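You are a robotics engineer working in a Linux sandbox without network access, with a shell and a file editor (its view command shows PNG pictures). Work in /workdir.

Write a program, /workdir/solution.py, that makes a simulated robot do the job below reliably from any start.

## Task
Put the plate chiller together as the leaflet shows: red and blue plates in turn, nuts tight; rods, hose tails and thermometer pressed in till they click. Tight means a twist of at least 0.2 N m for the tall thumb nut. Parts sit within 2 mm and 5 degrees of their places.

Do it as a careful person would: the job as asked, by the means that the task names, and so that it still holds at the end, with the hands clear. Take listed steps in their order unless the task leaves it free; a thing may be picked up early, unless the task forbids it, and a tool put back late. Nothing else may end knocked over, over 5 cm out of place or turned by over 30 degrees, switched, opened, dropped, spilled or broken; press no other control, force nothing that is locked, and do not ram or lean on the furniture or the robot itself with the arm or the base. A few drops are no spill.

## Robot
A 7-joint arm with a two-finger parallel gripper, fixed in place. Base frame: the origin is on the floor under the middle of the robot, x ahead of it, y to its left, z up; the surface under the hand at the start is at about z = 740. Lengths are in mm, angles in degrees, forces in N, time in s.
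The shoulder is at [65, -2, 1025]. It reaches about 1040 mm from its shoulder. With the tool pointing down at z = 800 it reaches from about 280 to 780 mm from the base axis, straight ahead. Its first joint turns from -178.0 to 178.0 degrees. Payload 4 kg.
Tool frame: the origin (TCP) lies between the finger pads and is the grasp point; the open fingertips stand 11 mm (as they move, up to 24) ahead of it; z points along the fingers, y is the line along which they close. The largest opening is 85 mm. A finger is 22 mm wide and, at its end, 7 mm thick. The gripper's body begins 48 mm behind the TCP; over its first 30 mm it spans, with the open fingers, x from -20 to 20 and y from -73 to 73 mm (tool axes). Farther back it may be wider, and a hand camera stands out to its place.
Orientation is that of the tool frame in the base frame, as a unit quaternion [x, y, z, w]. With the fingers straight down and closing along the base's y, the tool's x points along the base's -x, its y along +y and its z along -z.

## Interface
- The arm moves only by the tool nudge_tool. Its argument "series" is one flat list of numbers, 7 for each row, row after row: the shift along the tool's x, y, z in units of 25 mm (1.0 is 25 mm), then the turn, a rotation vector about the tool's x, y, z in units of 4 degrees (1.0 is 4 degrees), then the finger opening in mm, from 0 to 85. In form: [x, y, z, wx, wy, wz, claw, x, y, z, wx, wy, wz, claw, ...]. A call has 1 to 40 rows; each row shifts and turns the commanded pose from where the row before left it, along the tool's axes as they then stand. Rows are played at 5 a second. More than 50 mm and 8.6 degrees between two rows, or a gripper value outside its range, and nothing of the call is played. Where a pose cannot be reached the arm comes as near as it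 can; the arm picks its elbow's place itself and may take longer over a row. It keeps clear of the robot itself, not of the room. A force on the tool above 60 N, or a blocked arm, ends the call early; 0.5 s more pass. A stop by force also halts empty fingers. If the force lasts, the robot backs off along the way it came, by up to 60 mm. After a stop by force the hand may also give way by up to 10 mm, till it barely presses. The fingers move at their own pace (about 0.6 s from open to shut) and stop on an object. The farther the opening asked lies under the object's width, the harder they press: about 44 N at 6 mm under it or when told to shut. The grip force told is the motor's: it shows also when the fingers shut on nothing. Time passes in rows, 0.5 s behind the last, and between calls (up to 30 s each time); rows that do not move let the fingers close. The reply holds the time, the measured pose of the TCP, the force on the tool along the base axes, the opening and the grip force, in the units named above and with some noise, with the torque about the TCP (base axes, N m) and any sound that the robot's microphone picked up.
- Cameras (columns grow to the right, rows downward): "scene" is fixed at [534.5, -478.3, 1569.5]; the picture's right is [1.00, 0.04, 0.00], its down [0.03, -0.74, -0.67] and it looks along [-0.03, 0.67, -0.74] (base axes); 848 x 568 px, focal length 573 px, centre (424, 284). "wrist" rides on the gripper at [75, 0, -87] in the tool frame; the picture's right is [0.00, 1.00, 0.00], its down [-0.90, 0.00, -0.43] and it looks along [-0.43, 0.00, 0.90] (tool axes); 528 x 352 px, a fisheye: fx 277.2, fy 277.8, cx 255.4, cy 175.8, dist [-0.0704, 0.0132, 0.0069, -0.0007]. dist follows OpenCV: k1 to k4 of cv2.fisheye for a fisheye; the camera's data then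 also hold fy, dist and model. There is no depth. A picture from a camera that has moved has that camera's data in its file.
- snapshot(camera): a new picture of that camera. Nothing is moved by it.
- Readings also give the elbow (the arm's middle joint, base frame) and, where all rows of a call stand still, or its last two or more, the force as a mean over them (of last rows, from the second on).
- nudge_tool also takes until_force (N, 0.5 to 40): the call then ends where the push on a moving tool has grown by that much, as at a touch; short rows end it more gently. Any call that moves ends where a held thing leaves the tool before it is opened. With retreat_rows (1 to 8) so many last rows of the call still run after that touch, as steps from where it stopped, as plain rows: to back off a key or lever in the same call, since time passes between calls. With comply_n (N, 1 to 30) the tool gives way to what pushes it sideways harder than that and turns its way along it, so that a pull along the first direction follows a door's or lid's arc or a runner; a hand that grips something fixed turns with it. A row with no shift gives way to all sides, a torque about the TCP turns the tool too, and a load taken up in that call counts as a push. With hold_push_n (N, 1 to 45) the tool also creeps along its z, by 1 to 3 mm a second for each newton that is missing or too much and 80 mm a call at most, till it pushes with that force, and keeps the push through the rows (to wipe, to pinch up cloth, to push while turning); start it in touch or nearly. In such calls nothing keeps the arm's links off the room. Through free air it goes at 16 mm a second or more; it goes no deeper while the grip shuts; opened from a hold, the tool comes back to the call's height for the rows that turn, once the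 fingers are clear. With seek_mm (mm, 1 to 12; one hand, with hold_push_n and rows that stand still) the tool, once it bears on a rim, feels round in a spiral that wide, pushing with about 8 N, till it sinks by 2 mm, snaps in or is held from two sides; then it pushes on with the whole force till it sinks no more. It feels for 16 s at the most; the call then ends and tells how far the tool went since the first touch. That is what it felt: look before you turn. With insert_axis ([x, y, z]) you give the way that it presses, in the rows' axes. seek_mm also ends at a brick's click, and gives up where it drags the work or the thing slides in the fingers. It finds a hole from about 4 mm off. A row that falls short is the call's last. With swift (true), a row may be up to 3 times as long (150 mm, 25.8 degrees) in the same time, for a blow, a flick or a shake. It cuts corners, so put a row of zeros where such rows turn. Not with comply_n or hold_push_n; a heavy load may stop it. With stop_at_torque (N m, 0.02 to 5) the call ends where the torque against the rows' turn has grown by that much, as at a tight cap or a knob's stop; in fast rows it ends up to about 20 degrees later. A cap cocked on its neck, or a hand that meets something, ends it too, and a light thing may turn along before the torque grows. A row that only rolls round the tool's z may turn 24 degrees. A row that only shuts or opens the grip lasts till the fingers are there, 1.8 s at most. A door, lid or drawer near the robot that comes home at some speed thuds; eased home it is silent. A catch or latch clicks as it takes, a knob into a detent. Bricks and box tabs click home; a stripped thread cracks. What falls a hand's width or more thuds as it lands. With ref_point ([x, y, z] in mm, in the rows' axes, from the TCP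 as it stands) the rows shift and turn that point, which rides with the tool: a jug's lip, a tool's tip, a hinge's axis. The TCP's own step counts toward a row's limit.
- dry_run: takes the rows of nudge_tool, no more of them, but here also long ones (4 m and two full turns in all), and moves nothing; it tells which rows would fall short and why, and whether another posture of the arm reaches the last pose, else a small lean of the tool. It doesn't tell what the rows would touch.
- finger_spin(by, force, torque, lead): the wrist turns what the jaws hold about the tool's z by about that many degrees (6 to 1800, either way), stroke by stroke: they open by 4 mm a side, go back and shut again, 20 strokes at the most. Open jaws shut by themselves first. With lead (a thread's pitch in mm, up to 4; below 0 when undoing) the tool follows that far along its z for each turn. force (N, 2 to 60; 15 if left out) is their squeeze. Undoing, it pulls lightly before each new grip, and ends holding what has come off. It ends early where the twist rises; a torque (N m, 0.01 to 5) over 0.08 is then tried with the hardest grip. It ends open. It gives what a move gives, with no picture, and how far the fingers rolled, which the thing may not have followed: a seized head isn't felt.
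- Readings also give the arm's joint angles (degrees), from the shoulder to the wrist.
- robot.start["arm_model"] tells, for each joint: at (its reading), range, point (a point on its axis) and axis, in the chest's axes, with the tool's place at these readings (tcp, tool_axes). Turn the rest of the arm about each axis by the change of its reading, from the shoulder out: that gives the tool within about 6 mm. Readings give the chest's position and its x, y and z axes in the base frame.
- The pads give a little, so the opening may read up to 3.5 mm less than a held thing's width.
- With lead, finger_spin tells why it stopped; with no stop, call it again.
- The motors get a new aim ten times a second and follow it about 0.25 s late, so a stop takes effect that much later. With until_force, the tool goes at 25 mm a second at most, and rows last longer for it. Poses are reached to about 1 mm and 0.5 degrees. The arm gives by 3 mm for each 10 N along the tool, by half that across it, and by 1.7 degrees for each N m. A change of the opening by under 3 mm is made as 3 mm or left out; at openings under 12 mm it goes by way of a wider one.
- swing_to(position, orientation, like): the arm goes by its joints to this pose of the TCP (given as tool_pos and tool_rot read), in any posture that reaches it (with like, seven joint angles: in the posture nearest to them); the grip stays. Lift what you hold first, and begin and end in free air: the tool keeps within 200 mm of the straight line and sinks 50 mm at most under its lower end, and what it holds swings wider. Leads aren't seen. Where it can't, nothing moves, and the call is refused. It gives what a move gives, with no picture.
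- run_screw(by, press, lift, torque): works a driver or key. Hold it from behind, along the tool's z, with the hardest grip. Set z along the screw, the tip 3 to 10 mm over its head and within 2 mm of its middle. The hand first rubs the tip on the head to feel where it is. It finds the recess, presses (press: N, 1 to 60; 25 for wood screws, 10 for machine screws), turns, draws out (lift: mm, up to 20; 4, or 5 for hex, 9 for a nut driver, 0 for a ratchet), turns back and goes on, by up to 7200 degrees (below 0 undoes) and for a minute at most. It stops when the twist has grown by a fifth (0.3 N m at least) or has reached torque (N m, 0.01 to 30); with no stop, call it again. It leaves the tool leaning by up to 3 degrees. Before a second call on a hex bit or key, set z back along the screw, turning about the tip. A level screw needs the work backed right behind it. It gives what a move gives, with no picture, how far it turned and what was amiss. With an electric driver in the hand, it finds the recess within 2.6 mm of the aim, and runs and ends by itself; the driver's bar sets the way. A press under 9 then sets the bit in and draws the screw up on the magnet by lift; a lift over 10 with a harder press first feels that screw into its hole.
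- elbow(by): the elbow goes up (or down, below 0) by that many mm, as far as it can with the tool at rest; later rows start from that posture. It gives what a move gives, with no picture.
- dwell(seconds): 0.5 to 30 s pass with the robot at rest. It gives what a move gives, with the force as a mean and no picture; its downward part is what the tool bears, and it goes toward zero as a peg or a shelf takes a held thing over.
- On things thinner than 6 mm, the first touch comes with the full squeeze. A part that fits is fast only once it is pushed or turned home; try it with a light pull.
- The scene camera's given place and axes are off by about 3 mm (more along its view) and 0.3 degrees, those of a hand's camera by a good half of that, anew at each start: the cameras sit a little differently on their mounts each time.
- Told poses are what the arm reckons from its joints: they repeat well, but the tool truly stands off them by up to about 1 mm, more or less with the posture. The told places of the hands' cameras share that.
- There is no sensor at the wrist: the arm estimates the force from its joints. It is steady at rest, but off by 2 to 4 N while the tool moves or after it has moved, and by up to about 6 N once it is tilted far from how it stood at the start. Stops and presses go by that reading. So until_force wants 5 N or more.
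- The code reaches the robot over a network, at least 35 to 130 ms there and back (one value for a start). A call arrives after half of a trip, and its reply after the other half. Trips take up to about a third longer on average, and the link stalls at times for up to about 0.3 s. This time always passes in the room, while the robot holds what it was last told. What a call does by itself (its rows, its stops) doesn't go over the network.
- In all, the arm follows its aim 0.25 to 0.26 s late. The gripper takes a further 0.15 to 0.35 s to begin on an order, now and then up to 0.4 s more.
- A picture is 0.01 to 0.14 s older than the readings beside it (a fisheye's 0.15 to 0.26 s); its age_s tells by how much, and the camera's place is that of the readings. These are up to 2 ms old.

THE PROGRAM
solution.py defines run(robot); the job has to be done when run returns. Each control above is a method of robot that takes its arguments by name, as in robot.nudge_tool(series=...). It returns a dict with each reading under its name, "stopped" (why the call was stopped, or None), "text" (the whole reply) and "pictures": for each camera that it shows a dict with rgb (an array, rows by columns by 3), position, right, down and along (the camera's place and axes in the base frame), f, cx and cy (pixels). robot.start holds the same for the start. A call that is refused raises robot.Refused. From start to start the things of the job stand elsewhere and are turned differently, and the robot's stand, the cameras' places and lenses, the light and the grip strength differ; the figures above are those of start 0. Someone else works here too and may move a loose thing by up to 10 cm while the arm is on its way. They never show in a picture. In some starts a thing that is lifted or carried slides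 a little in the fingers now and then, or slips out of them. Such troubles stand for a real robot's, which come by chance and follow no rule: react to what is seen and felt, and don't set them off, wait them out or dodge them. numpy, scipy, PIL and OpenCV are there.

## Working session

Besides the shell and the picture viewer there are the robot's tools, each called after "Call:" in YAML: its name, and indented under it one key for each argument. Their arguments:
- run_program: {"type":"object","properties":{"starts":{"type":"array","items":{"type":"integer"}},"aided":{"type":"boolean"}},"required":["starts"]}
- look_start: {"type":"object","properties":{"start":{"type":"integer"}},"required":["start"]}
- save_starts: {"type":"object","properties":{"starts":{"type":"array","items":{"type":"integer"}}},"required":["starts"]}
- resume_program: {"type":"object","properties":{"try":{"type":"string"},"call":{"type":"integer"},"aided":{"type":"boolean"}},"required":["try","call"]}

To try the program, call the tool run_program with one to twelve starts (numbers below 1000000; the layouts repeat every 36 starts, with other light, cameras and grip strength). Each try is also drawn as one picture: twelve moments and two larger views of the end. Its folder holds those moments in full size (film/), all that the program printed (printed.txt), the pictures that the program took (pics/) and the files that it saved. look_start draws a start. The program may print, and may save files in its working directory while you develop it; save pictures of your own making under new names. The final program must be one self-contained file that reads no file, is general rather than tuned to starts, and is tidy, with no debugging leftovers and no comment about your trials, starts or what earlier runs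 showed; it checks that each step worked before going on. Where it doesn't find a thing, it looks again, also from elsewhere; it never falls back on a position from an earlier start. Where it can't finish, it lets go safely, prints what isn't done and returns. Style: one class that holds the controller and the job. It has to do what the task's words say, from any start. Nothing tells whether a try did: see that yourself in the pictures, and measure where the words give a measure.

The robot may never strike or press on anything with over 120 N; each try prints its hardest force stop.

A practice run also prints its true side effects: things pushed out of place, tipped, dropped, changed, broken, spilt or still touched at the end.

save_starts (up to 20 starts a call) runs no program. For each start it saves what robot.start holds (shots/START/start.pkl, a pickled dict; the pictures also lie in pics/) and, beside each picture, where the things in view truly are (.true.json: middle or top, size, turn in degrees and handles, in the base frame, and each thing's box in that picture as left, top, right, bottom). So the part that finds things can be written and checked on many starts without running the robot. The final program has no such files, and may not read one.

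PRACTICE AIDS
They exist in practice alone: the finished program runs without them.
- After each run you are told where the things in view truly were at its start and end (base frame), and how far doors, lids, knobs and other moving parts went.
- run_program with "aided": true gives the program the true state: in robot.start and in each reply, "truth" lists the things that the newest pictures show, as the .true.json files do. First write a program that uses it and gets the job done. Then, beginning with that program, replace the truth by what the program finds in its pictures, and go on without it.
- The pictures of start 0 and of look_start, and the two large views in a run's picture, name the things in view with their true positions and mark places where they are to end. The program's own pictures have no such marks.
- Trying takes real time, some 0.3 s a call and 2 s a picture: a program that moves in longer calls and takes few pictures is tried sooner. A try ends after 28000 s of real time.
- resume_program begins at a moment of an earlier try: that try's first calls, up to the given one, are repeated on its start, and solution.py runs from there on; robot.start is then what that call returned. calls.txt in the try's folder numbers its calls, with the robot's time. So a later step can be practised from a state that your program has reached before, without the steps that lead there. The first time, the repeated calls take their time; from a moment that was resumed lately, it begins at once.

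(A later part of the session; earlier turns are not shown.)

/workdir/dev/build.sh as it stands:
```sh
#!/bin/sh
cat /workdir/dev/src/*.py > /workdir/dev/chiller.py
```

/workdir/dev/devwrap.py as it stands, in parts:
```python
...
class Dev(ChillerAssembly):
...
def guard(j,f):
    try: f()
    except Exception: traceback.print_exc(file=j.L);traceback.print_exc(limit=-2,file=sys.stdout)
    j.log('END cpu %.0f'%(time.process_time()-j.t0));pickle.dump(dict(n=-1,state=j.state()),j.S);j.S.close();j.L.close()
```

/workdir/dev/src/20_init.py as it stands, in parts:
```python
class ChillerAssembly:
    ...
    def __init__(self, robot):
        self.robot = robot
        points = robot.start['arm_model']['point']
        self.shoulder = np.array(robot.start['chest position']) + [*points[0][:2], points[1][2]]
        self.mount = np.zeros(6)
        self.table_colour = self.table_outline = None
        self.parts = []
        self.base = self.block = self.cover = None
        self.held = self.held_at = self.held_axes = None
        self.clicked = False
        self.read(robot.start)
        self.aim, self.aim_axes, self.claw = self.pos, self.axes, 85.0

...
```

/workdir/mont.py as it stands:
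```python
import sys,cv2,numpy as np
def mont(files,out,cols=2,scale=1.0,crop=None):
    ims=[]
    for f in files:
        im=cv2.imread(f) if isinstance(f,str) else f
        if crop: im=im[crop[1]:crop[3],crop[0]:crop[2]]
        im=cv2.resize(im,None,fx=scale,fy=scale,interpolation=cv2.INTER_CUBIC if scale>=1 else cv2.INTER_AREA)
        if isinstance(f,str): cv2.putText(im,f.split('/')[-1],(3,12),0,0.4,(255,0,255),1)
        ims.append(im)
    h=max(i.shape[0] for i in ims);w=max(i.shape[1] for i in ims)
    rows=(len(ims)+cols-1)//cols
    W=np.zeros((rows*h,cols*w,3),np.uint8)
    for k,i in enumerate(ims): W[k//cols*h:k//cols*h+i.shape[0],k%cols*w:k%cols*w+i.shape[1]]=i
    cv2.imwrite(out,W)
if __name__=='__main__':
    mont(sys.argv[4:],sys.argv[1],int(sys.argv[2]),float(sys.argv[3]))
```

```bash
cd /workdir; cat dev/src/30_see.py
```

```text
    # ---- Seeing

    def develop(self, picture, pos, axes, opening):
        """A wrist picture with its shades and the pixels that the hand leaves free."""
        rgb = picture['rgb']
        tone = np.log(cv2.GaussianBlur(rgb.astype(np.float32), (0, 0), 1.0) + 8).reshape(-1, 3)
        colour = np.stack([tone[:, 0] - tone[:, 1], tone[:, 2] - tone[:, 1], tone[:, 1]], 1)
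        green = (colour[:, 0] < -0.08) & (colour[:, 1] < 0) & (colour[:, 1] > -0.25) & (colour[:, 2] > 4)
        if green.mean() > 0.05 or self.table_colour is None:
            self.table_colour = np.median(colour[green], 0)
        view = SimpleNamespace(eye=np.array(picture['position']), fx=picture['f'], fy=picture['fy'], cx=picture['cx'],
                               cy=picture['cy'], dist=list(picture['dist']), shades=shades(rgb, self.table_colour),
                               lens=np.array([picture['right'], picture['down'], picture['along']]).T)
        rows, columns = np.indices(rgb.shape[:2])
        view.free = np.uint8(np.hypot(columns - view.cx, rows - view.cy) < 0.97 * view.fx)
        self.paint(view, view.free, [points @ axes.T + pos for points in hand_pieces(round(opening))[:9]], 0)
        return view

    def paint(self, view, image, point_sets, value):
        for points in point_sets:
            hull = cv2.convexHull(np.int32(np.round(project(view, self.mount, points))))
            cv2.fillConvexPoly(image, hull, value)

    def free_pixels(self, view, covering):
        free = view.free.copy()
        for part in covering:
            self.paint(view, free, [points @ part.axes.T + part.pos for points in pieces(part.kind)], 0)
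        return cv2.erode(free, np.ones((3, 3), np.uint8)).astype(np.float32)

    def overhead(self, views, shade, height, window, cell, covering=()):
        """A shade on a level plane within the window (x, y, x, y), merged over the views."""
        x, y = np.meshgrid(np.arange(window[0], window[2], cell), np.arange(window[1], window[3], cell))
        points = np.stack([x, y, np.full_like(x, height)], -1)
        total, weights = np.zeros(x.shape, np.float32), np.full(x.shape, 1e-9, np.float32)
        for view in views:
            pixels = np.float32(project(view, self.mount, points))
            ray = camera_pose(view, self.mount)[0] - points
            weight = cv2.remap(self.free_pixels(view, covering), pixels, None, cv2.INTER_LINEAR)
            weight *= (400 * ray[..., 2] / (ray ** 2).sum(-1)) ** 3
            total += weight * cv2.remap(view.shades[shade], pixels, None, cv2.INTER_LINEAR)
            weights += weight
        return total / weights

    def measure_lines(self, part, view, reach, covering):
        """Where the picture shows the part's lines: their points, directions across, offsets in pixels, clearness."""
        eye = camera_pose(view, self.mount)[0]
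        lines = outline(part, eye)
        local = np.concatenate([line[0] for line in lines])
        index = np.concatenate([np.full(len(line[0]), i) for i, line in enumerate(lines)])
        points = local @ part.axes.T + part.pos
        pixels = project(view, self.mount, points)
        along = project(view, self.mount, points + np.concatenate([line[1] for line in lines]) @ part.axes.T) - pixels
        across = unit(along) @ [[0, 1], [-1, 0]]
        sight = points + unit(eye - points) * np.r_[1.5, 3:90:4][:, None, None]
        seen = (sample(self.free_pixels(view, covering), pixels) > 0.9) & (gap(sight, part).min(0) > -0.25)
        for other in self.parts:
            if other is not part and other is not self.held and level_distance(other.pos, part.pos) < 130:
                seen &= gap(sight, other).min(0) > -1.0
        steps = np.arange(-reach - 0.5, reach + 0.6, 0.5)
        zoom = max(1.0, 190 / np.linalg.norm(eye - centre(part)))
        probes = pixels[:, None] + zoom * steps[:, None] * across[:, None]
        strength = np.zeros(probes.shape[:2])
        for shade, cord in {line[2:] for line in lines}:
            use = seen & np.isin(index, [i for i, line in enumerate(lines) if line[2:] == (shade, cord)])
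            side = across[use, None] * (max(1.5, 2.5 * view.fx / np.linalg.norm(eye - part.pos)) if cord else 1.0)

            def rise(name):
                return sample(view.shades[name], probes[use] - side) - sample(view.shades[name], probes[use] + side)

            if cord:
                image = view.shades[shade]
                strength[use] = (2 * sample(image, probes[use]) - sample(image, probes[use] - side)
                                 - sample(image, probes[use] + side))
            elif shade == 'any':
                strength[use] = np.sqrt(rise('light') ** 2 + 4 * rise('u') ** 2 + 4 * rise('v') ** 2)
            else:
                strength[use] = rise(shade)
        inner = strength[:, 1:-1]
        peaks = (inner >= strength[:, :-2]) & (inner > strength[:, 2:])
        best = np.argmax(peaks * np.sqrt(np.maximum(inner, 0)) * np.exp(-(steps[1:-1] / reach) ** 2), 1) + 1
        rows = np.arange(len(best))
        before, peak, after = (strength[rows, best + i] for i in (-1, 0, 1))
        offset = steps[best] + 0.25 * np.clip((after - before) / (2 * peak - before - after + 1e-9), -1, 1)
        clear = np.clip(peak / 0.15 - 0.2, 0, 1) * peaks[rows, best - 1]
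        return local[seen], across[seen] / zoom, (offset + (pixels * across).sum(1) / zoom)[seen], offset[seen], clear[seen]

    def fit(self, part, views, doubt=(5, 5, 0, 0, 0, 5), reach=(5, 3, 2, 2), covering=(), calibrate=False):
        """Shifts and turns the part, each way within its doubt (mm, degrees), till its lines lie on the pictures'."""
        scale = np.r_[doubt, np.array([3, 3, 3, 0.3, 0.3, 0.3]) * calibrate]
        start, hub, axes, mount = part.pos, centre(part), part.axes, self.mount
        loose = np.flatnonzero(scale)

        def posed(change):
            rotation = turn(change[3:6] * scale[3:6])
            return (hub + change[:3] * scale[:3] + rotation @ (start - hub), rotation @ axes,
                    mount + change[6:] * scale[6:])

        def misses(change):
            pos, rotation, lens = posed(change)
            return np.concatenate([(project(view, lens, local @ rotation.T + pos) * across).sum(1) - found
                                   for view, (local, across, found, *_) in zip(views, lines)])

        change, part.match = np.zeros(12), 0.0
        for pixels in reach:
            lines = [self.measure_lines(part, view, pixels, covering) for view in views]
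            clear = np.concatenate([line[4] for line in lines])
            if len(clear) < 12:
                return 0.0
            miss = misses(change)
            slopes = np.stack([(misses(change + 0.01 * np.eye(12)[i]) - miss) / 0.01 for i in loose], 1)
            step = np.zeros(len(loose))
            for _ in range(5):
                weight = 0.4 * clear / (1 + ((miss + slopes @ step) / (0.3 * pixels)) ** 2) ** 2
                step = -np.linalg.solve(slopes.T * weight @ slopes + np.eye(len(loose)),
                                        slopes.T * weight @ miss + change[loose])
            change[loose] += step
            part.pos, part.axes, self.mount = posed(change)
        part.match = float(np.sum(clear * np.exp(-(misses(change) / 0.9) ** 2)) / (len(clear) + 6))
        return part.match

    def views_of(self, place, views, count=3):
        """The nearest views that show the place."""
        showing = [view for view in views if sample(view.free, project(view, self.mount, place[None]))[0]]
        return sorted(showing, key=lambda view: np.linalg.norm(camera_pose(view, self.mount)[0] - place))[:count]

    def candidates(self, kind, colour, views, window, covering, count, rest, support):
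        """Places where the part's shade has its shape: score, place, heading."""
        tilt, anchor = rest
        cell = 3.0 if kind in ('base', 'block', 'cover') else 2.0

        def lying(yaw):
            return resting(kind, np.zeros(2), yawed(yaw) @ turn([0, tilt, 0]), support, colour, anchor)

        image = self.overhead(views, SHADES.get(kind, colour), point_of(lying(0), 0, 0, anchor)[2], window, cell, covering)
        on_table = np.zeros(image.shape, np.uint8)
        cv2.fillConvexPoly(on_table, np.int32((self.table_outline - window[:2]) / cell), 1)
        best, best_yaw = np.zeros(image.shape, np.float32), np.zeros(image.shape)
        for yaw in range(0, 180, 4) if kind in BOXES else range(0, 360, 20) if tilt % 180 else [0]:
            score = cv2.filter2D(image, -1, stencil(lying(yaw), cell), borderType=cv2.BORDER_CONSTANT)
            best_yaw[score > best] = yaw
            best = np.maximum(best, score)
        best *= cv2.dilate(on_table, np.ones((7, 7), np.uint8))
        for _ in range(count):
            _, score, _, (column, row) = cv2.minMaxLoc(best)
            if score > LEAST_SCORE[kind]:
                yield score, window[:2] + cell * np.array([column, row]), best_yaw[row, column]
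            cv2.circle(best, (column, row), int((60 if kind in BOXES else 20) / cell), 0, -1)

    def find(self, kind, colour, views, window, count=1, rests=None, support=TABLE, covering=None):
        """Up to so many parts of a kind in the window that are not known yet, best first."""
        covering = self.parts if covering is None else covering
        found = []
        for tilt, anchor in rests or RESTS[kind]:
            round_from_above = kind not in BOXES and not tilt % 180
            turns = 1 if round_from_above else {'block': 2, 'rod': 2, 'tail': 2, 'nut': 8, 'thermometer': 12}.get(kind, 1)
            for score, place, yaw in self.candidates(kind, colour, views, window, covering, count + 1, (tilt, anchor), support):
                near = self.views_of(np.r_[place, support + 15], views)
                trials = [resting(kind, place, yawed(yaw + 360 * i / turns) @ turn([0, tilt, 0]), support, colour, anchor)
                          for i in range(turns)]
                for part in trials if near else []:
                    self.fit(part, near, (4, 4, 0, 0, 0, 0 if round_from_above else 10), covering=covering)
                part = max(trials, key=lambda trial: trial.match)
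                part.score = score
                if part.match > LEAST_MATCH[kind]:
                    found.append(part)
        result = []
        for part in sorted(found, key=lambda part: -part.score * part.match):
            if all(level_distance(centre(part), centre(other)) > (50 if kind in BOXES else 18) for other in result):
                result.append(part)
        return result[:count]

    def find_table(self, views):
        reach = np.array([-1000, -1000, 1000, 1000])
        window = np.tile(self.shoulder[:2], 2) + reach
        green = np.uint8(self.overhead(views, 'table', TABLE, window, 5.0) > 0.6)
        green = cv2.morphologyEx(cv2.morphologyEx(green, cv2.MORPH_OPEN, np.ones((3, 3))), cv2.MORPH_CLOSE, np.ones((9, 9)))
        border = max(cv2.findContours(green, cv2.RETR_EXTERNAL, cv2.CHAIN_APPROX_NONE)[0], key=cv2.contourArea)
        self.table_outline = cv2.convexHull(border)[:, 0] * 5.0 + window[:2]

    def table_window(self):
        return np.r_[self.table_outline.min(0) - 30, self.table_outline.max(0) + 30]

    def find_leaflet(self, views):
        """The leaflet, by its lower edge: a long pale strip with the table before it and at both ends."""
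        window, cell = self.table_window(), 4.0
        pale = self.overhead(views, 'grey', TABLE + 8, window, cell)
        green = self.overhead(views, 'table', TABLE + 8, window, cell)
        grid = np.stack(np.meshgrid(*[np.arange(-62, 63) * cell] * 2), -1)
        best = (0, None)
        for yaw in range(0, 360, 2):
            x, y = np.moveaxis(grid @ yawed(yaw)[:2, :2], -1, 0)
            strip = (abs(x) < 210) & (y > 2) & (y < 26)
            front = (abs(x) < 210) & (y < -2) & (y > -18)
            ends = (abs(x) > 216) & (abs(x) < 240) & (abs(y) < 20)
            score = (cv2.filter2D(pale, -1, np.float32(strip / strip.sum()))
                     * cv2.filter2D(green, -1, np.float32(front / front.sum() + 0.5 * ends / ends.sum())))
            _, top, _, spot = cv2.minMaxLoc(score)
            if top > best[0]:
                best = top, thing('leaflet', np.r_[window[:2] + cell * np.array(spot), TABLE], yawed(yaw) @ turn([-28.7, 0, 0]))
        leaflet = best[1]
        leaflet.score = best[0]
        self.fit(leaflet, self.views_of(leaflet.pos, views), (8, 8, 0, 0, 0, 3), (8, 5, 3, 2))
        return leaflet
```

```bash
cd /workdir; cat dev/src/40_look.py
```

```text
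    # ---- Looking about

    def look(self):
        self.read(self.robot.dwell(seconds=0.5))
        return self.develop(self.robot.snapshot(camera='wrist')['pictures']['wrist'], self.pos, self.axes, self.opening)

    def look_at(self, place, twist=0, distance=220.0, aside=0.0):
        """A picture of the place from above, with the camera's side turned about that far from outwards."""
        azimuth = heading(place - self.shoulder)
        leaflets = [part for part in self.parts if part.kind == 'leaflet']
        for farther, turned, lean in sorted(product((0, 60, 120), range(-135, 136, 45), (0, 15, 30, 45)),
                                            key=lambda way: way[0] + abs(way[1] - twist) + 2 * way[2]):
            axes = facing(azimuth + turned, lean)
            eye = place - axes @ ((distance + farther) * np.array([-0.24, 0, 0.97]) + [0, aside, 0])
            pos = self.within_reach(eye - axes @ CAMERA_AT, axes)
            if (np.linalg.norm(pos + axes @ CAMERA_AT - eye) < 50 and self.posture(pos, axes) is not None
                    and self.room(pos, axes, 85, self.load()) > 20 and pos[2] > TABLE + 90
                    and all(gap(np.linspace(place, eye, 80), leaflet).min() > 5 for leaflet in leaflets)):
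                self.travel(pos, axes, None if self.held else 85)
                return self.look()
        raise RuntimeError('there is no free view of the place')

    def sector(self):
        """The directions from the arm's column between which the scene camera shows the green table."""
        view = self.robot.start['pictures']['scene']
        angles, radii = np.meshgrid(np.arange(-170, 171.0), np.arange(250, 800, 10.0))
        points = self.shoulder * [1, 1, 0] + np.stack([radii * np.cos(np.radians(angles)), radii * np.sin(np.radians(angles)),
                                                       np.full_like(radii, TABLE)], -1)
        x, y, z = np.moveaxis((points - view['position']) @ np.array([view['right'], view['down'], view['along']]).T, -1, 0)
        pixels = np.stack([x, y], -1) * view['f'] / np.maximum(z, 1e-3)[..., None] + [view['cx'], view['cy']]
        red, green, blue = (sample(cv2.blur(view['rgb'][..., i].astype(np.float32), (3, 3)), pixels) for i in range(3))
        table = cv2.erode(np.uint8((green > 1.12 * red) & (green > 1.03 * blue) & (green > 30)), np.ones((3, 3))) > 0
        return np.percentile(angles[table], [1, 99]) if table.sum() > 500 else np.array([-80.0, 80.0])

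    def overview(self, shift=0.0):
        """Pictures of the whole table from high up, in an outer and an inner arc."""
        low, high = self.table_sector
        views = []
        for out, height, lean, angles in ((630, 1180, 28, np.linspace(high - 18, low + 18, 4)),
                                          (400, 1150, 18, np.linspace(low + 28, high - 28, 3))):
            for angle in angles + shift:
                axes = facing(angle, lean)
                pos = self.shoulder * [1, 1, 0] + yawed(angle) @ [out, 0, height] - axes @ CAMERA_AT
                if self.table_outline is None and not views:
                    self.swing(pos, axes)
                self.travel(pos, axes, None if self.held else 85)
                views.append(self.look())
        return views

    def survey(self):
        """Finds the leaflet and the kit, and how the wrist camera sits on its mount."""
        self.table_sector = self.sector()
        views = self.overview()
        self.find_table(views)
        self.parts = [self.find_leaflet(views)]
        for shift in (12, -12, None):
            missing = self.take_stock(views)
            if not missing or shift is None:
                break
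            views += self.overview(shift)
        if missing:
            print('Not seen so far:', ', '.join(missing))
        if self.base is None or self.cover is None:
            raise RuntimeError('the base or the pressure plate is not to be seen')
        self.calibrate()

    def take_stock(self, views):
        """Adds the parts of the kit that are not known yet; tells which are still missing."""
        missing = []
        for kind, colour, count in KIT:
            def lacking():
                return count - sum(part.kind == kind and part.colour == colour for part in self.parts)

            if kind in ('rod', 'thermometer') and self.block is not None:
                self.parts += self.in_block(kind, views)[:lacking()]
            for rests in (RESTS.get(kind)[:1], RESTS[kind]):
                if lacking():
                    self.parts += self.find(kind, colour, views, self.table_window(), lacking(), rests,
                                            RACK_TOP if kind == 'plate' else TABLE)
            if lacking():
                missing.append(name_of(kind, colour))
            elif kind in ('base', 'block', 'cover'):
                setattr(self, kind, next(part for part in self.parts if part.kind == kind))
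        self.parts = [part for part in self.parts if part.kind != 'rack']
        for colour in SOCKETS:
            plates = [part for part in self.parts if part.kind == 'plate' and part.colour == colour]
            if plates:
                ends = max(product(plates, plates), key=lambda pair: level_distance(pair[0].pos, pair[1].pos))
                self.parts.append(resting('rack', (ends[0].pos + ends[1].pos) / 2, plates[0].axes, TABLE, colour))
        return missing

    def in_block(self, kind, views):
        """The rods or the thermometer that stand in their holes in the block and are not known yet."""
        found = []
        for x, y, z in BLOCK_HOLES[kind]:
            part = thing(kind, point_of(self.block, x, y, z), self.block.axes)
            near = self.views_of(centre(part), views)
            if near and self.fit(part, near, (1, 1, 0, 0, 0, 0)) > LEAST_MATCH[kind]:
                if all(level_distance(part.pos, other.pos) > 10 for other in self.parts if other.kind == kind):
                    found.append(part)
        return found

    def calibrate(self):
        """Looks at the pressure plate from three sides; what the views disagree on is the camera's offset."""
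        for _ in range(3):
            views = [self.look_at(self.cover.pos, twist, distance) for twist, distance in ((-90, 215), (0, 280), (90, 215))]
            mount = self.mount
            if self.fit(self.cover, views, reach=(8, 6, 4, 3, 2, 2), calibrate=True) > 0.5:
                return
            self.mount = mount
            self.cover = self.search(self.cover)
        raise RuntimeError('the views of the pressure plate do not agree')

    def confirm(self, part, view):
        """Sharpens the part's place from a new picture, if it is still about where it was."""
        pos, axes = part.pos, part.axes
        level = abs(axes[2, 2]) > 0.99
        doubt = (3, 3, 0, 0, 0, 0 if level and part.kind not in BOXES else 4)
        covering = [self.held] if self.held else []
        if self.fit(part, [view], doubt, covering=covering) > LEAST_MATCH[part.kind] and np.linalg.norm(part.pos - pos) < 6:
            return True
        part.pos, part.axes = pos, axes
        return False

    def search(self, part):
        """Finds a part again that was moved or dropped: first around its last place, then on the whole table."""
        place = np.r_[centre(part)[:2], TABLE + 15]
        self.parts = [other for other in self.parts if other is not part]
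        views = []
        for wide in (False, True):
            views += self.overview() if wide else [self.look_at(place, twist, 270) for twist in (-45, 45)]
            window = self.table_window() if wide else np.tile(place[:2], 2) + [-230, -230, 230, 230]
            found = self.find_anywhere(part.kind, part.colour, views, window)
            if found is not None:
                self.parts.append(found)
                return found
        part.seen = False
        self.parts.append(part)
        raise RuntimeError(f'a {name_of(part.kind, part.colour)} is not to be seen')

    def find_anywhere(self, kind, colour, views, window):
        """The best find of such a part on the table, in the block or on top of other things."""
        if kind in BLOCK_HOLES and self.block is not None:
            self.refind_block(views)
            for part in self.in_block(kind, views):
                return part
        found = self.find(kind, colour, views, window)
        if kind == 'plate' or not found:
            covering = [part for part in self.parts if part.kind in ('leaflet', kind) and not part.fixed]
            for support in (RACK_TOP,):
                found += self.find(kind, colour, views, window, support=support, covering=covering)
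        return max(found, key=lambda part: part.match, default=None)

    def refind_block(self, views):
        others = [part for part in self.parts if part.kind == 'leaflet']
        for block in self.find('block', None, views, np.tile(self.block.pos[:2], 2) + [-230, -230, 230, 230], covering=others):
            self.carry_along(self.block, block, [part for part in self.parts if part.kind in BLOCK_HOLES and not part.fixed
                                                 and gap(part.pos + UP, self.block) < 0])

    def carry_along(self, holder, now, riders):
        """Moves the holder to its new pose, and what rides on it likewise."""
        rotation, origin = now.axes @ holder.axes.T, holder.pos
        for part in [holder] + [rider for rider in riders if rider is not holder]:
            part.pos, part.axes = now.pos + rotation @ (part.pos - origin), rotation @ part.axes

    def sight_chiller(self, view):
        """Sharpens where the chiller stands; if it is not there any more, finds it again and tells so."""
        before = thing('base', self.base.pos, self.base.axes)
        there = self.confirm(self.base, view)
        now = thing('base', self.base.pos, self.base.axes)
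        self.base.pos, self.base.axes = before.pos, before.axes
        if not there:
            views = [self.look_at(self.base.pos, 0, 330, aside) for aside in (-120, 120)]
            covering = [part for part in self.parts if part.kind == 'leaflet']
            found = self.find('base', None, views, np.tile(now.pos[:2], 2) + [-280, -280, 280, 280], covering=covering)
            if not found:
                raise RuntimeError('the base is not to be seen')
            now = found[0]
            now.axes = now.axes @ yawed(0 if now.axes[:, 0] @ before.axes[:, 0] > 0 else 180)
        self.carry_along(self.base, now, [part for part in self.parts if part.fixed])
        if there and self.cover.fixed:
            self.confirm(self.cover, view)
        return there

    def sight_hold(self, view):
        """Measures how the part sits in the fingers, where it may have slid down."""
        part = self.held
        doubt = HOLD_DOUBT[part.kind]
        trials = [thing(part.kind, part.pos - slide * UP, part.axes, part.colour) for slide in range(0, 19, 3)]
        for trial in trials:
            self.fit(trial, [view], doubt)
        best = max(trials, key=lambda trial: trial.match - 0.002 * np.linalg.norm(trial.pos - part.pos))
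        part.match = best.match
        if best.match > 0.2:
            part.pos, part.axes = best.pos, best.axes
            self.hold(part)
```

```bash
cd /workdir; cat dev/src/50_grip.py
```

```text
    # ---- Gripping

    def rated(self, part, pos, axes, width, cost):
        """The grip at that pose with the opening to come with, or None where there is no room or reach for it."""
        joints = self.posture(pos, axes)
        if joints is None:
            return None
        ignore = [part] + [other for other in self.parts if other.kind == 'rack' and part.kind == 'plate']
        for spare in (3.5,) if part.kind == 'plate' else (16, 9):
            room = self.room(pos, axes, width + spare, ignore=ignore)
            if room > 1.5:
                room = min([room, self.room(pos, axes, width, ignore=ignore)]
                           + [self.room(pos - back * axes[:, 2], axes, width + spare, ignore=ignore) for back in (20, 45, 70)])
            if room > 1.5:
                cost += 0.6 * max(0, 10 - room) + abs(joints[6]) / 50 + 0.5 * (16 - spare)
                return SimpleNamespace(pos=pos, axes=axes, width=width, opening=width + spare, cost=cost)
        return None

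    def end_grips(self, part):
        """Grips from the part's upper end, with which it can be put in its place; the best first."""
        width, deepest, shallowest, most = END_GRIPS[part.kind]
        grips = []
        for slants in ([0], [slant for slant in (-8, 8, -16, 16) if abs(slant) <= most]):
            for turned, slant in product(range(0, 360, 180 if part.kind == 'plate' else 15), slants):
                axes = part.axes @ facing(turned, slant)
                for tips in np.arange(deepest, shallowest + 0.1, 2):
                    pos = point_of(part, 0, 0, tips + 8) - axes[:, 2] * (fingertip(width) - 8)
                    cost = tips - deepest + abs(slant) / 4 + (part.kind == 'cover') * abs(wrap(turned, 180)) / 5
                    grip = self.rated(part, pos, axes, width, cost)
                    if grip is not None:
                        grips.append(grip)
                        break
            if grips:
                break
        return sorted(grips, key=lambda grip: grip.cost)

    def side_grips(self, part):
        """Grips on a round part that close level, with the fingers upright or leaning; the best first."""
        width, along = SIDE_GRIPS[part.kind]
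        place = point_of(part, 0, 0, along)
        level = abs(part.axes[2, 2]) > 0.98
        yaws = range(0, 360, 20) if level else heading(part.axes[:, 2]) + np.array([0, 180])
        grips = []
        for yaw, lean in product(yaws, (-45, -30, 0, 25, 35, 45, 55) if level else range(-50, 56, 5)):
            axes = facing(yaw, lean)
            sin, cos = np.sin(np.radians(abs(lean))), np.cos(np.radians(lean))
            deepest = min(place[2] - surface(part)[:, 2].min() - 1.8, 17)
            for depth in (deepest, 0.7 * deepest):
                across = max(0, 11 - depth / (sin + cos)) * min(1, abs(lean) / 30)
                pos = place - axes @ [-np.sign(lean) * across, 0, fingertip(width) - (depth - (11 - across) * sin) / cos]
                grip = self.rated(part, pos, axes, width, abs(lean) / 10 + deepest - depth)
                if grip is not None:
                    grips.append(grip)
                    break
        return sorted(grips, key=lambda grip: grip.cost)

    def take(self, part, grip):
        """Comes up to the part, looks once more from close by, grips it and lifts it."""
        way = grip.axes[:, 2]
        local = (surface(part) - grip.pos) @ grip.axes
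        back = fingertip(grip.width) - local[abs(local[:, 0]) < 25, 2].min() + 12
        on_part = (grip.pos - part.pos) @ part.axes, part.axes.T @ grip.axes
        wide = max(grip.opening, 66) if part.kind == 'plate' else grip.opening
        self.travel(self.within_reach(grip.pos - way * (back + 22), grip.axes), grip.axes, wide)
        short = self.feel(self.within_reach(grip.pos - way * back, grip.axes))
        if not self.confirm(part, self.look()) or short > 3:
            part.seen = False
            raise RuntimeError(f'the {name_of(part.kind, part.colour)} is not where it was')
        pos, axes = point_of(part, *on_part[0]), part.axes @ on_part[1]
        self.move(pos - way * (back - 4), axes)
        if wide > grip.opening:
            self.feel(pos + max(0, 751.5 - pos[2] + fingertip(grip.width)) * UP)
            self.jaws(grip.opening)
        short = self.feel(pos)
        if short > (9 if part.kind == 'plate' else 3):
            part.seen = False
            raise RuntimeError(f'the fingers met something beside the {name_of(part.kind, part.colour)}')
        self.jaws(0)
        if not -4 < self.opening - grip.width < 2.5:
            part.seen = False
            self.jaws(grip.opening)
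            raise RuntimeError(f'the fingers missed the {name_of(part.kind, part.colour)}')
        self.centre_in_jaws(part)
        self.move(self.within_reach(self.aim + 20 * UP, self.aim_axes), step=10)

    def centre_in_jaws(self, part):
        """The closing jaws bring the part to their middle and square to their pads."""
        across = self.axes[:, 1]
        hub = centre(part)
        if part.kind == 'plate':
            square = np.cross(part.axes[:, 1], across) * np.sign(part.axes[:, 1] @ across)
        else:
            square = np.cross(across, part.axes[:, 2]) * (part.axes[:, 2] @ across)
        rotation = turn(np.degrees(square))
        part.pos = hub + rotation @ (part.pos - hub) - across * ((hub - self.pos) @ across)
        part.axes = rotation @ part.axes
        self.hold(part)

    def free_spots(self, part):
        """Bare places on the table where the arm works well, the nearest to the part first."""
        spots = self.shoulder * [1, 1, 0] + np.array(list(product(range(-700, 701, 25), range(-700, 701, 25), [TABLE + 6])))
        out = np.hypot(*(spots - self.shoulder)[:, :2].T)
        spots = spots[(out > 300) & (out < 660)]
        border = np.float32(self.table_outline)
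        spots = spots[[cv2.pointPolygonTest(border, (float(x), float(y)), True) > 70 for x, y, _ in spots]]
        for other in self.parts:
            if other is not part:
                spots = spots[gap(spots, other) > (70 if other.kind == 'leaflet' else 38)]
            if other.kind == 'leaflet':
                spots = spots[(spots - other.pos) @ other.axes[:, 1] < 0]
        return sorted(spots, key=lambda spot: level_distance(spot, part.pos))[:120]

    def plan_turn(self, part):
        """A grip, and a pose to set the part down from, after which it is easier to take by its upper end."""
        def slant(grip, thing_gripped):
            x, _, z = thing_gripped.axes[:, 2] @ grip.axes
            return np.degrees(np.arctan2(x, z))

        def easy(trial):
            if self.end_grips(trial):
                return True
            return part.kind != 'thermometer' and any(abs(slant(grip, trial)) > 128 for grip in self.side_grips(trial))

        grips, spots = self.side_grips(part), self.free_spots(part)
        others, self.parts = self.parts, [other for other in self.parts if other is not part]
        try:
            for tilt in SET_DOWN_TILTS[part.kind]:
                ways = [(grip, lean) for grip, side in product(grips, (1, -1) if tilt else (1,))
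                        for lean in [wrap(side * (180 - tilt) - slant(grip, part))] if -50.5 < lean < 55.5]
                for grip, lean in sorted(ways, key=lambda way: way[0].cost + abs(way[1]) / 10)[:6]:
                    at, held_axes = (part.pos - grip.pos) @ grip.axes, grip.axes.T @ part.axes
                    for spot, yaw in product(spots, heading(grip.axes[:, 0]) + np.array([0, 30, -30, 60, -60, 90, -90, 135, -135, 180])):
                        axes = facing(yaw, lean)
                        trial = resting(part.kind, spot, axes @ held_axes, TABLE, part.colour)
                        pos = trial.pos - axes @ at
                        if hand_points(pos, axes, grip.width)[:, 2].min() < TABLE + 1.2:
                            break
                        if (self.posture(pos, axes) is not None
                                and all(self.room(pos + shift, axes, grip.width + 16) > 10 for shift in (0, 25 * UP, -40 * axes[:, 2]))
                                and easy(trial)):
                            return grip, pos, axes
        finally:
            self.parts = others
        raise RuntimeError(f'there is no way to grip the {name_of(part.kind, part.colour)}')

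    def turn_round(self, part):
        """Sets a part down elsewhere or stands it up, to grip it anew."""
        grip, pos, axes = self.plan_turn(part)
        self.take(part, grip)
        self.travel(self.within_reach(pos + 24 * UP, axes), axes, floor=TABLE + 20)
        self.set_down(pos)

    def set_down(self, pos):
        part, width = self.held, self.opening
        self.feel(pos - 3 * UP, 5.0, 3.0)
        self.move(self.pos + 0.3 * UP)
        self.jaws(width + 16)
        self.move(self.within_reach(self.aim - 40 * self.aim_axes[:, 2], self.aim_axes), step=15)
        tilt = min((rest[0] for rest in RESTS[part.kind]), key=lambda rest: abs(rest - angle_between(part.axes[:, 2], UP)))
        lies = resting(part.kind, centre(part), yawed(heading(part.axes[:, 2])) @ turn([0, tilt, 0]), TABLE)
        part.pos, part.axes = lies.pos, lies.axes

    def draw_nearer(self, plate):
        """Slides a plate that is out of reach along its rack, to an empty place nearer the arm."""
        if not self.confirm(plate, self.look_at(plate.pos)):
            plate.seen = False
            return
        way = plate.axes[:, 1] * np.sign(plate.axes[:, 1] @ (self.shoulder - plate.pos))
        ignore = [plate] + [part for part in self.parts if part.kind == 'rack']
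        length = next((places * RACK_PITCH for places in (1, 2, 3)
                       if level_distance(plate.pos + places * RACK_PITCH * way, self.shoulder) < 712), None)
        for lean, side in product((15, 22, 29, 36, 42), (1, -1)) if length else []:
            axes = facing(heading(-side * way), side * lean)
            touch = plate.pos - way * (28 + 4 * np.tan(np.radians(lean))) - 1.0 * UP - axes @ [-11 * side, 0, fingertip(60)]
            stops = [touch - 9 * way + 30 * UP, touch - 9 * way, touch + length / 2 * way, touch + length * way]
            if all(self.posture(pos, axes) is not None and self.room(pos, axes, 60, ignore=ignore) > 5 for pos in stops):
                self.travel(stops[0], axes, 60)
                if self.feel(stops[1]) < 3:
                    plate.pos = plate.pos + way * max(0, length - self.feel(stops[3], 10.0, 5.0))
                self.move(self.aim - 6 * way + 6 * UP)
                self.move(self.aim + 30 * UP)
                return
        raise RuntimeError('a gasket plate is out of reach')

    def fetch(self, kind, colour):
        """Ends with such a part in the hand, held by its upper end."""
        for _ in range(5):
            loose = [part for part in self.parts if (part.kind, part.colour, part.fixed) == (kind, colour, False)]
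            if not loose:
                self.take_stock(self.overview(8))
                continue
            part = min(loose, key=lambda part: (part.seen, level_distance(part.pos, self.shoulder)))
            if not part.seen:
                part = self.search(part)
            if kind == 'cover':
                self.cover = part
            grips = self.end_grips(part)
            if grips:
                return self.take(part, grips[0])
            if kind == 'plate':
                self.draw_nearer(part)
            elif kind in SIDE_GRIPS:
                self.turn_round(part)
        raise RuntimeError(f'no {name_of(kind, colour)} could be taken')
```

```bash
cd /workdir; cat dev/src/60_job.py; cat dev/devwrap.py; cat dev/off.py; cat /tmp/a.py
```

```text
    # ---- Putting together

    def seat_pose(self, holder, place, turned):
        """The tool's pose that has the held part upright at a place on the holder."""
        axes = holder.axes @ yawed(turned) @ self.held_axes.T
        return point_of(holder, *place) - axes @ self.held_at, axes

    def line_up(self, holder, place, entry):
        """Brings the held part to just over where it enters, by sight; gives the tool's pose with the part seated."""
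        part = self.held
        for _ in range(3):
            ways = []
            for turned in range(0, 360, 180 if part.kind in BOXES else 10):
                pos, axes = self.seat_pose(holder, place, turned)
                joints = self.posture(pos, axes)
                if joints is not None:
                    room = 10 if part.kind == 'plate' else self.room(pos, axes, self.opening + 10)
                    ways.append((abs(joints[6]) / 40 - min(room, 10), turned))
            if not ways:
                raise RuntimeError('the chiller is out of reach')
            turned = min(ways)[1]
            pos, axes = self.seat_pose(holder, place, turned)
            over = max(entry + 18, (CARRY_HEIGHT if part.kind in BOXES else 0) - point_of(holder, *place)[2])
            self.travel(pos + over * UP, axes)
            view = self.look()
            self.sight_hold(view)
            if self.sight_chiller(view):
                pos, axes = self.seat_pose(holder, place, turned)
                self.move(pos + (entry + 8) * UP, axes, 10)
                miss = (point_of(holder, *place) - part.pos) * [1, 1, 0]
                self.move(self.aim + miss - 4 * UP)
                return self.aim * [1, 1, 0] + pos[2] * UP
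        raise RuntimeError('the chiller does not stay in its place')

    def bear_down(self, force, **options):
        self.press(force, insert_axis=(-UP @ self.aim_axes).tolist(), **options)

    def leave(self, part, holder, place, spare=12):
        """Lets go of a part that is in its place, and lifts the hand clear of it."""
        self.jaws(self.opening + spare)
        turned = heading(part.axes[:, 0] @ holder.axes)
        part.pos, part.axes = point_of(holder, *place), holder.axes @ yawed(180 * round(turned / 180))
        part.fixed = True

    def rise(self, height=CARRY_HEIGHT + 25):
        self.move(self.within_reach(np.r_[self.aim[:2], max(self.aim[2], height)], self.aim_axes), step=20)

    def lies_flat(self, part):
        """Whether a picture shows the plate level and at its height on the stack."""
        view = self.look()
        self.sight_chiller(view)
        trial = thing(part.kind, part.pos, part.axes, part.colour)
        self.fit(trial, [view], (1.5, 1.5, 4, 2, 2, 1))
        self.flat = trial
        return (trial.match > LEAST_MATCH[part.kind] and abs(trial.pos[2] - part.pos[2]) < 3
                and level_distance(trial.pos, part.pos) < 2.5 and angle_between(trial.axes[:, 2], UP) < 3)

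    def stack_plate(self, level):
        part, place = self.held, (0, 0, 15 + PLATE_PITCH * level)
        seated = self.line_up(self.base, place, 79 - place[2])
        tips = part.pos[2] - (self.pos[2] - fingertip(self.opening))
        if self.feel(seated + max(-1, tips + 1.5) * UP, 8.0) > 6:
            raise RuntimeError('the gasket plate does not go down the rods')
        self.leave(part, self.base, place, 10)
        self.rise()
        if not self.lies_flat(part):
            part.fixed = part.seen = False
            raise RuntimeError('the gasket plate does not lie flat on the stack')

    def lay_cover(self):
        part, place = self.held, (0, 0, 15 + PLATE_PITCH * 8)
        seated = self.line_up(self.base, place, 83 - place[2])
        if self.feel(seated - 2 * UP, 12.0) > 10:
            self.bear_down(14, seek_mm=4)
            if self.feel(np.r_[self.aim[:2], seated[2] - 2], 12.0) > 10:
                raise RuntimeError('the pressure plate does not go over the studs')
        self.leave(part, self.base, place)
        self.rise(CARRY_HEIGHT + 50)
        if not self.lies_flat(part):
            part.fixed = part.seen = False
            raise RuntimeError('the pressure plate does not lie flat on the stack')

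    def push_in(self, holder, place, entry):
        """Presses the held rod, hose tail or thermometer into its hole till it clicks."""
        part = self.held
        seated = self.line_up(holder, place, entry)
        self.clicked = False
        self.feel(seated - 2 * UP, 7.0, 3.0)
        if not self.clicked:
            self.bear_down(25, seek_mm=4)
        if not self.clicked and part.pos[2] < point_of(holder, *place)[2] + entry - 4:
            self.bear_down(42, rows=12)
        if not self.clicked:
            raise RuntimeError(f'the {name_of(part.kind, part.colour)} did not click')
        self.leave(part, holder, place)
        self.rise(surface(part)[:, 2].max() + 40)

    def set_nut(self, stud):
        part, place = self.held, (*stud, 65.3)
        seated = self.line_up(self.base, place, 83 - place[2])
        if self.feel(seated - 2 * UP, 6.0, 3.0) > 9:
            self.bear_down(9, seek_mm=4)
            if self.feel(np.r_[self.aim[:2], seated[2] - 2], 6.0, 3.0) > 9:
                raise RuntimeError('the thumb nut does not go over its stud')
        self.leave(part, self.base, place, 9)
        self.rise(surface(part)[:, 2].max() + 32)
        self.tighten(part)

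    def tighten(self, nut):
        """Screws a nut down stroke by stroke till it is tight; tells how far it went round."""
        self.fingers_on(nut)
        total = 0.0
        for _ in range(14):
            place = np.r_[nut.pos[:2], TABLE + 76.5 + fingertip(25)]
            self.roll(self.joints[6] - 145)
            self.move(place)
            self.jaws(0)
            if not 21 < self.opening < 28:
                raise RuntimeError('the fingers missed the thumb nut')
            start = self.joints[6]
            ran = self.roll(290, hold_push_n=4, stop_at_torque=0.25)
            tight = not ran and self.wring()
            total += start - self.joints[6]
            self.jaws(34)
            if tight:
                nut.pos = np.r_[nut.pos[:2], self.cover.pos[2] + 10]
                self.rise(CARRY_HEIGHT + 25)
                return total
        raise RuntimeError('a thumb nut does not get tight')

    def fingers_on(self, nut):
        for _ in range(3):
            over = np.r_[nut.pos[:2], TABLE + 126]
            axes = facing(heading(over - self.shoulder) + np.clip(self.joints[6], -140, 140))
            self.travel(over, axes, 36)
            if self.sight_chiller(self.look()):
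                self.move(np.r_[nut.pos[:2], self.aim[2] - 4])
                if self.feel(np.r_[nut.pos[:2], TABLE + 76.5 + fingertip(25)]) < 3:
                    return
                self.rise()
        raise RuntimeError('the fingers do not get round the thumb nut')

    def wring(self):
        """Turns on in small steps till the twist is well over what counts as tight; tells whether it got there."""
        gripped = 0.0
        for _ in range(14):
            if self.joints[6] < -162:
                return False
            self.roll(5)
            self.read(self.robot.dwell(seconds=0.5))
            gripped = self.reply['moment'][2]
            if gripped > 0.38:
                break
        self.jaws(34)
        self.read(self.robot.dwell(seconds=0.5))
        self.twist = gripped - self.reply['moment'][2]
        return self.twist > 0.3

    def install(self, kind, colour, put_in_place):
        """Fetches a part and puts it in its place, again if it is lost or does not go in."""
        for _ in range(8):
            try:
                if self.held is None:
                    self.fetch(kind, colour)
                return put_in_place()
            except RuntimeError as problem:
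                print(f'Trying again: {problem}.')
                self.back_off()
        raise RuntimeError(f'a {name_of(kind, colour)} could not be put in its place')

    def back_off(self):
        if self.held is None and self.reply['gripper_force'] > 5:
            self.jaws(self.opening + 12)
        self.glide([(self.within_reach(self.aim + max(15, CARRY_HEIGHT + 40 - self.aim[2]) * UP, self.aim_axes), self.aim_axes)], 15)

    def fit_rods(self):
        for hole in ROD_HOLES:
            self.install('rod', None, lambda: self.push_in(self.base, (*hole, 3.5), 11.5))

    def fit_plates(self):
        for level in range(8):
            self.install('plate', ('red', 'blue')[level % 2], lambda: self.stack_plate(level))

    def fit_cover(self):
        self.install('cover', None, self.lay_cover)

    def fit_nuts(self):
        for stud in STUDS:
            self.install('nut', None, lambda: self.set_nut(stud))
        for _ in range(3):
            if max([self.tighten(part) for part in self.parts if part.kind == 'nut']) < 60:
                return

    def fit_tails(self):
        for colour in SOCKETS:
            for socket in SOCKETS[colour]:
                self.install('tail', colour, lambda: self.push_in(self.cover, (*socket, 13), 12))

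    def fit_thermometer(self):
        self.install('thermometer', None, lambda: self.push_in(self.cover, (0, 0, 10.5), 17.5))

    def let_go(self):
        """Sets down whatever is still in the hand, and lifts the hand clear."""
        self.back_off()
        if self.held is not None:
            spot = self.free_spots(self.held)[0]
            low = self.pos + np.r_[spot[:2] - centre(self.held)[:2], TABLE - surface(self.held)[:, 2].min()]
            self.travel(low + 30 * UP, self.aim_axes)
            self.feel(low - 3 * UP)
            self.jaws(self.opening + 16)
        self.rise(TABLE + 220)

    def run(self):
        steps = [('finding the kit', self.survey), ('guide rods', self.fit_rods), ('gasket plates', self.fit_plates),
                 ('pressure plate', self.fit_cover), ('thumb nuts', self.fit_nuts), ('hose tails', self.fit_tails),
                 ('thermometer', self.fit_thermometer)]
        try:
            while steps:
                steps[0][1]()
                steps.pop(0)
            print('The plate chiller is put together.')
        except (RuntimeError, self.robot.Refused) as problem:
            print(f'Stopped: {problem}. Not done:', ', '.join(name for name, _ in steps))
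        try:
            self.let_go()
        except (RuntimeError, self.robot.Refused) as problem:
            print(f'The hand could not be cleared: {problem}.')


def run(robot):
    ChillerAssembly(robot).run()
"""development wrapper: logs calls and keeps pictures"""
import sys,pickle,time,traceback,copy
from chiller import *
np.set_printoptions(precision=1,suppress=True,linewidth=250)
def pose(p): return '%s %s y%.1f t%.1f m%.2f'%(name_of(p.kind,p.colour),p.pos,heading(p.axes[:,0]),angle_between(p.axes[:,2],UP),p.match)
class Dev(ChillerAssembly):
    def __init__(s,robot):
        s.L=open('log.txt','w',buffering=1);s.S=open('shots.pk','wb');s.n=0;s.depth=0;s.t0=time.process_time();s.pending=None
        pickle.dump({k:v for k,v in robot.start.items()},s.S)
        super().__init__(robot)
    def log(s,*a): print('%6.1f'%s.reply['clock'],' '*s.depth,*a,file=s.L)
    def state(s): return copy.deepcopy({k:v for k,v in s.__dict__.items() if k in('parts','base','block','cover','held','held_at','held_axes','mount','table_outline','table_colour','table_sector','aim','aim_axes','claw','pos','axes','opening','joints')})
    def read(s,r):
        super().read(r)
        x=[l[:110] for l in r.get('text','').split('\n') if l.startswith(('heard','stopped','the tool went')) or 'short' in l]
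        if x: s.log('   >',s.pos,'F',r['ft_force'],'g',s.opening,x)
    def develop(s,pic,pos,axes,opening):
        v=super().develop(pic,pos,axes,opening);v.n=s.n
        ok,buf=cv2.imencode('.png',pic['rgb'])
        pickle.dump(dict(pic,rgb=buf,n=s.n,state=s.state(),clock=s.reply['clock']),s.S);s.S.flush();s.n+=1
        return v
def wrapm(name,after=None,before=None):
    f=getattr(ChillerAssembly,name,None)
    if f is None: return
    def g(s,*a,**k):
        if before: s.log(name,before(s,*a,**k))
        s.depth+=1
        try: r=f(s,*a,**k)
        except RuntimeError as e:
            if not getattr(e,'logged',0): s.log('!!',name,e,s.pos,s.joints);e.logged=1
            raise
        finally: s.depth-=1
        if after: s.log(name+':',after(s,r,*a,**k))
        return r
    setattr(Dev,name,g)
wrapm('survey',lambda s,r:'mount %s cpu %.0f\n'%(s.mount.round(2).tolist(),time.process_time()-s.t0)+'\n'.join('      '+pose(p) for p in s.parts))
wrapm('install',lambda s,r,*a:'done cpu %.0f'%(time.process_time()-s.t0),lambda s,k,c,*a:(k,c))
wrapm('travel',lambda s,r,p,*a,**k:'%s e%s j%s'%(s.pos,s.pos-p,np.round(s.joints[[2,4,6]])))
wrapm('swing',lambda s,r,*a,**k:'%s'%s.joints)
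wrapm('feel',lambda s,r,p,*a,**k:'short %.1f at %s e%s'%(r,s.pos,s.pos-p))
wrapm('press',lambda s,r,f,*a,**k:'%s %s F%s clicked %s'%(f,s.pos,s.reply['ft_force'],s.clicked))
wrapm('confirm',lambda s,r,p,v:'#%d %s %s'%(v.n,r,pose(p)))
wrapm('search',lambda s,r,p:'#%d %s'%(s.n-1,pose(r)),lambda s,p:pose(p))
wrapm('take',lambda s,r,p,g:'open %.1f F%.0f at %s'%(s.opening,s.reply['gripper_force'],s.held_at),lambda s,p,g:'%s lean %.0f open %.0f cost %.1f'%(pose(p),angle_between(g.axes[:,2],-UP),g.opening,g.cost))
wrapm('sight_hold',lambda s,r,v:'#%d at %s m%.2f tilt %.1f'%(v.n,s.held_at,s.held.match,angle_between(s.held_axes[:,2],-UP)))
wrapm('lies_flat',lambda s,r,p:'%s d%s %s'%(r,s.flat.pos-p.pos,pose(s.flat)))
wrapm('plan_turn',lambda s,r,p:'to %s lean %.0f cpu %.0f'%(r[1],angle_between(r[2][:,2],-UP),time.process_time()-s.t0))
wrapm('draw_nearer',lambda s,r,p:pose(p),lambda s,p:pose(p))
wrapm('wring',lambda s,r:'%s twist %.2f j7 %.0f'%(r,getattr(s,'twist',0),s.joints[6]))
wrapm('tighten',lambda s,r,n:'%.0f deg'%r)
wrapm('line_up',lambda s,r,h,p,e:'miss %s'%(point_of(h,*p)-s.held.pos))
for n in ('move','fetch','push_in','stack_plate','lay_cover','set_nut','sight_chiller','look_at','send'): wrapm(n)
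def guard(j,f):
    try: f()
    except Exception: traceback.print_exc(file=j.L);traceback.print_exc(limit=-2,file=sys.stdout)
    j.log('END cpu %.0f'%(time.process_time()-j.t0));pickle.dump(dict(n=-1,state=j.state()),j.S);j.S.close();j.L.close()
"""offline helpers"""
import sys,pickle,time; sys.path.insert(0,'/workdir'); sys.path.insert(0,'/workdir/dev')
from chiller import *
from mont import mont
np.set_printoptions(precision=1,suppress=True,linewidth=200)
RUNS=['012_start0','012_start1','012_start2','012_start5','012_start9','012_start13','012_start15','012_start21','012_start23','012_start29','012_start31']
def job(run):
    V,st=pickle.load(open(f'/workdir/runs/{run}/shots.pkl','rb'))
    j=ChillerAssembly.__new__(ChillerAssembly)
    try: ChillerAssembly.__init__(j,SimpleNamespace(start=st))
    except Exception as e: print('init',e)
    W=[]
    for v in V:
        w=j.develop(v,v['tool_pos'],v['tool_axes'],v['opening']);w.rgb=v['rgb'];w.tag=v.get('tag');w.truth=v.get('truth');w.opening=v['opening'];W.append(w)
    return j,W,st
def overlay(j,view,parts,scale=2,crop=None,mask=False,covering=()):
    im=cv2.resize(view.rgb[...,::-1],None,fx=scale,fy=scale,interpolation=cv2.INTER_CUBIC)
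    if mask:
        m=cv2.resize(view.free,None,fx=scale,fy=scale,interpolation=cv2.INTER_NEAREST);c,_=cv2.findContours(m,cv2.RETR_LIST,cv2.CHAIN_APPROX_NONE);cv2.drawContours(im,c,-1,(255,255,0),1)
    for p in parts:
        if p.kind=='rack': continue
        loc,ac,fo,of,cl=j.measure_lines(p,view,2,covering)
        for q,o,c in zip((project(view,j.mount,loc@p.axes.T+p.pos)+.5)*scale-.5,of,cl):
            cv2.circle(im,tuple(np.int32(np.round(q*4))),4,(0,255,255) if abs(o)<.9 and c>.5 else (255,0,255),-1,shift=2)
    if crop is not None:
        u=(project(view,j.mount,crop[0][None])[0]+.5)*scale
        im=cv2.getRectSubPix(im,crop[1],(float(u[0]),float(u[1])))
    return im
NAMES={'chiller base':'base','red gasket plate':'plate','blue gasket plate':'plate','black pressure plate':'cover','brass guide rod':'rod','tall thumb nut':'nut'}
def from_truth(t):
    k=NAMES[t['name']];return resting(k,t['centre'],yawed(t['yaw']),t['foot_top_z'][0],t['name'].split()[0] if k=='plate' else None)
def load(run):
    f=open(f'/workdir/runs/{run}/shots.pk','rb');st=pickle.load(f);S=[]
    while 1:
        try: S.append(pickle.load(f))
        except Exception: break
    return st,S
def at(st,S,n):
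    """job as it stood when picture n was taken, and the view"""
    import copy
    j=ChillerAssembly(SimpleNamespace(start=st));j.__dict__.update(copy.deepcopy(S[n]['state']));return j,(view(j,S[n]) if 'rgb' in S[n] else None)
def view(j,p):
    q=dict(p,rgb=cv2.imdecode(p['rgb'],1));s=p['state'];v=j.develop(q,s['pos'],s['axes'],s['opening']);v.rgb=q['rgb'];v.n=p['n'];return v
def show(run,ns,out='/workdir/v/a.png',cols=3,scale=1,marks=True):
    st,S=load(run);ims=[]
    for n in ns:
        j,v=at(st,S,n);im=overlay(j,v,j.parts if marks else [],scale,covering=[]);cv2.putText(im,'%s #%d %.0f'%(run,n,S[n]['clock']),(3,14),0,.5,(255,0,255),2);ims.append(im)
    if out: mont(ims,out,cols)
    return ims
import sys; sys.path.insert(0,'/workdir/dev')
from off import *
for run in RUNS:
    j,W,st=job(run);S=W[:7];t=time.time()
    j.find_table(S);j.parts=[j.find_leaflet(S)];miss=j.take_stock(S)
    out=[run,miss,j.sector().round(),'%.0fs'%(time.time()-t)]
    order=sorted(j.parts,key=lambda p:['rod','plate','cover','nut','tail','thermometer',p.kind].index(p.kind))
    for p in order:
        if p.kind not in END_GRIPS: continue
        t=time.time();g=j.end_grips(p)
        if g: o='%.0f'%g[0].cost
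        elif p.kind=='plate': o='far'
        else:
            try: g,pos,ax=j.plan_turn(p);o='T(%.0f,%.0f,c%.0f,d%.0f,t%.0f)'%(angle_between(g.axes[:,2],-UP),angle_between(ax[:,2],-UP),g.cost,level_distance(pos,g.pos),angle_between(ax@g.axes.T@p.axes[:,2],UP))
            except RuntimeError: o='NONE'
        out.append(p.kind[0]+o+('[%.0fs]'%(time.time()-t) if time.time()-t>1.5 else '')+('m%.2f'%p.match if p.kind=='rod' else ''))
        j.parts=[q for q in j.parts if q is not p]
    print(*out)
```

```bash
cd /workdir; sed -i 's/self.table_colour = self.table_outline = None/self.table_colour = self.table_outline = self.table_sector = None/' dev/src/20_init.py; sh dev/build.sh; cat > solution.py <<'E'
import sys
sys.path.insert(0,'/workdir/dev')
from devwrap import *
def run(robot):
    j=Dev(robot);guard(j,j.run)
E
python /tmp/a.py
```

```text
012_start0 [] [-17. 103.] 14s r0m0.57 r0m0.64 p7 p7 p8 p7 p7 p7 pfar p7 c2 n0 n6 n1 n1 tT(0,0,c2,d147,t90) tNONE tT(35,55,c4,d46,t0) tNONE t15
012_start1 [] [-18. 100.] 18s r0m0.59 r0m0.61 pfar p7 p7 p7 p8 p8 p8 p8 c1 n0 n5 n0 n0 tT(50,40,c8,d18,t0) tT(50,40,c6,d53,t0) tNONE tT(5,5,c1,d40,t90) tT(0,0,c5,d88,t44)
012_start2 [] [-47.  57.] 14s r0m0.51 r0m0.54 pfar pfar p7 p7 pfar p8 p8 p8 c1 n1 n2 n0 n0 tNONE tT(0,0,c0,d16,t90) tT(45,45,c7,d28,t0) tT(35,55,c4,d213,t0) t3
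012_start5 [] [-59.  62.] 12s r0m0.53 r0m0.59 p7 pfar p7 p7 pfar p8 p8 p8 c1 n0 n0 n0 n0 tT(50,40,c5,d74,t0) tT(50,40,c5,d78,t0) tT(0,0,c1,d95,t90) tT(35,55,c8,d49,t0) tNONE
012_start9 [] [-23.  88.] 18s r0m0.56 r0m0.56 p8 p8 p8 p8 p7 pfar p7 p7 c2 n2 nT(25,25,c3,d207,t0) n0 n0 tT(0,0,c10,d138,t90) tT(35,55,c4,d22,t0) tT(35,55,c4,d64,t0) tT(0,0,c1,d32,t90) t12
012_start13 [] [-13.  93.] 15s r0m0.52 r0m0.62 p7 p8 p8 p8 p11 pfar pfar p7 c2 n0 n0 n2 n0 tT(40,50,c4,d13,t0) tT(35,55,c4,d38,t0) tT(35,55,c7,d23,t0) tT(50,40,c9,d64,t0) t15
012_start15 [] [-74.  54.] 12s r0m0.56 r0m0.62 p15 p7 p8 p8 p7 pfar p7 p7 c3 n0 n2 n0 n0 tNONE tT(45,45,c5,d47,t0) tT(0,0,c0,d22,t90) tT(0,0,c5,d159,t90) t1
012_start21 [] [-16. 102.] 16s r0m0.57 r0m0.65 p7 p8 p8 p7 p7 pfar p7 pfar c1 n0 n0 n0 n0 tT(35,55,c8,d130,t0) tNONE tT(45,45,c5,d71,t0) tT(40,50,c5,d25,t0) t15
012_start23 [] [-17.  98.] 22s r0m0.55 r0m0.57 p7 p7 p8 p8 p7 p7 pfar p7 c2 n0 n0 n0 n1 tT(35,55,c4,d24,t0) tT(35,55,c8,d57,t0) tT(35,55,c8,d216,t0) tNONE tT(0,0,c0,d24,t44)
012_start29 ['guide rod'] [-117.    6.] 25s rNONEm0.30 p8 p8 p8 p8 p7 p7 p7 p7 c2 n0 n0 n1 n1 tT(50,40,c6,d17,t0) tNONE tT(35,55,c5,d79,t0) tT(5,5,c1,d66,t90) t2
012_start31 [] [-20. 101.] 20s r0m0.47 r0m0.56 pfar p8 p8 p8 p7 pfar pfar p7 c2 n0 n0 n0 n3 tT(40,50,c4,d49,t0) tT(40,50,c5,d19,t0) tNONE tT(35,55,c4,d122,t0) t9
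```

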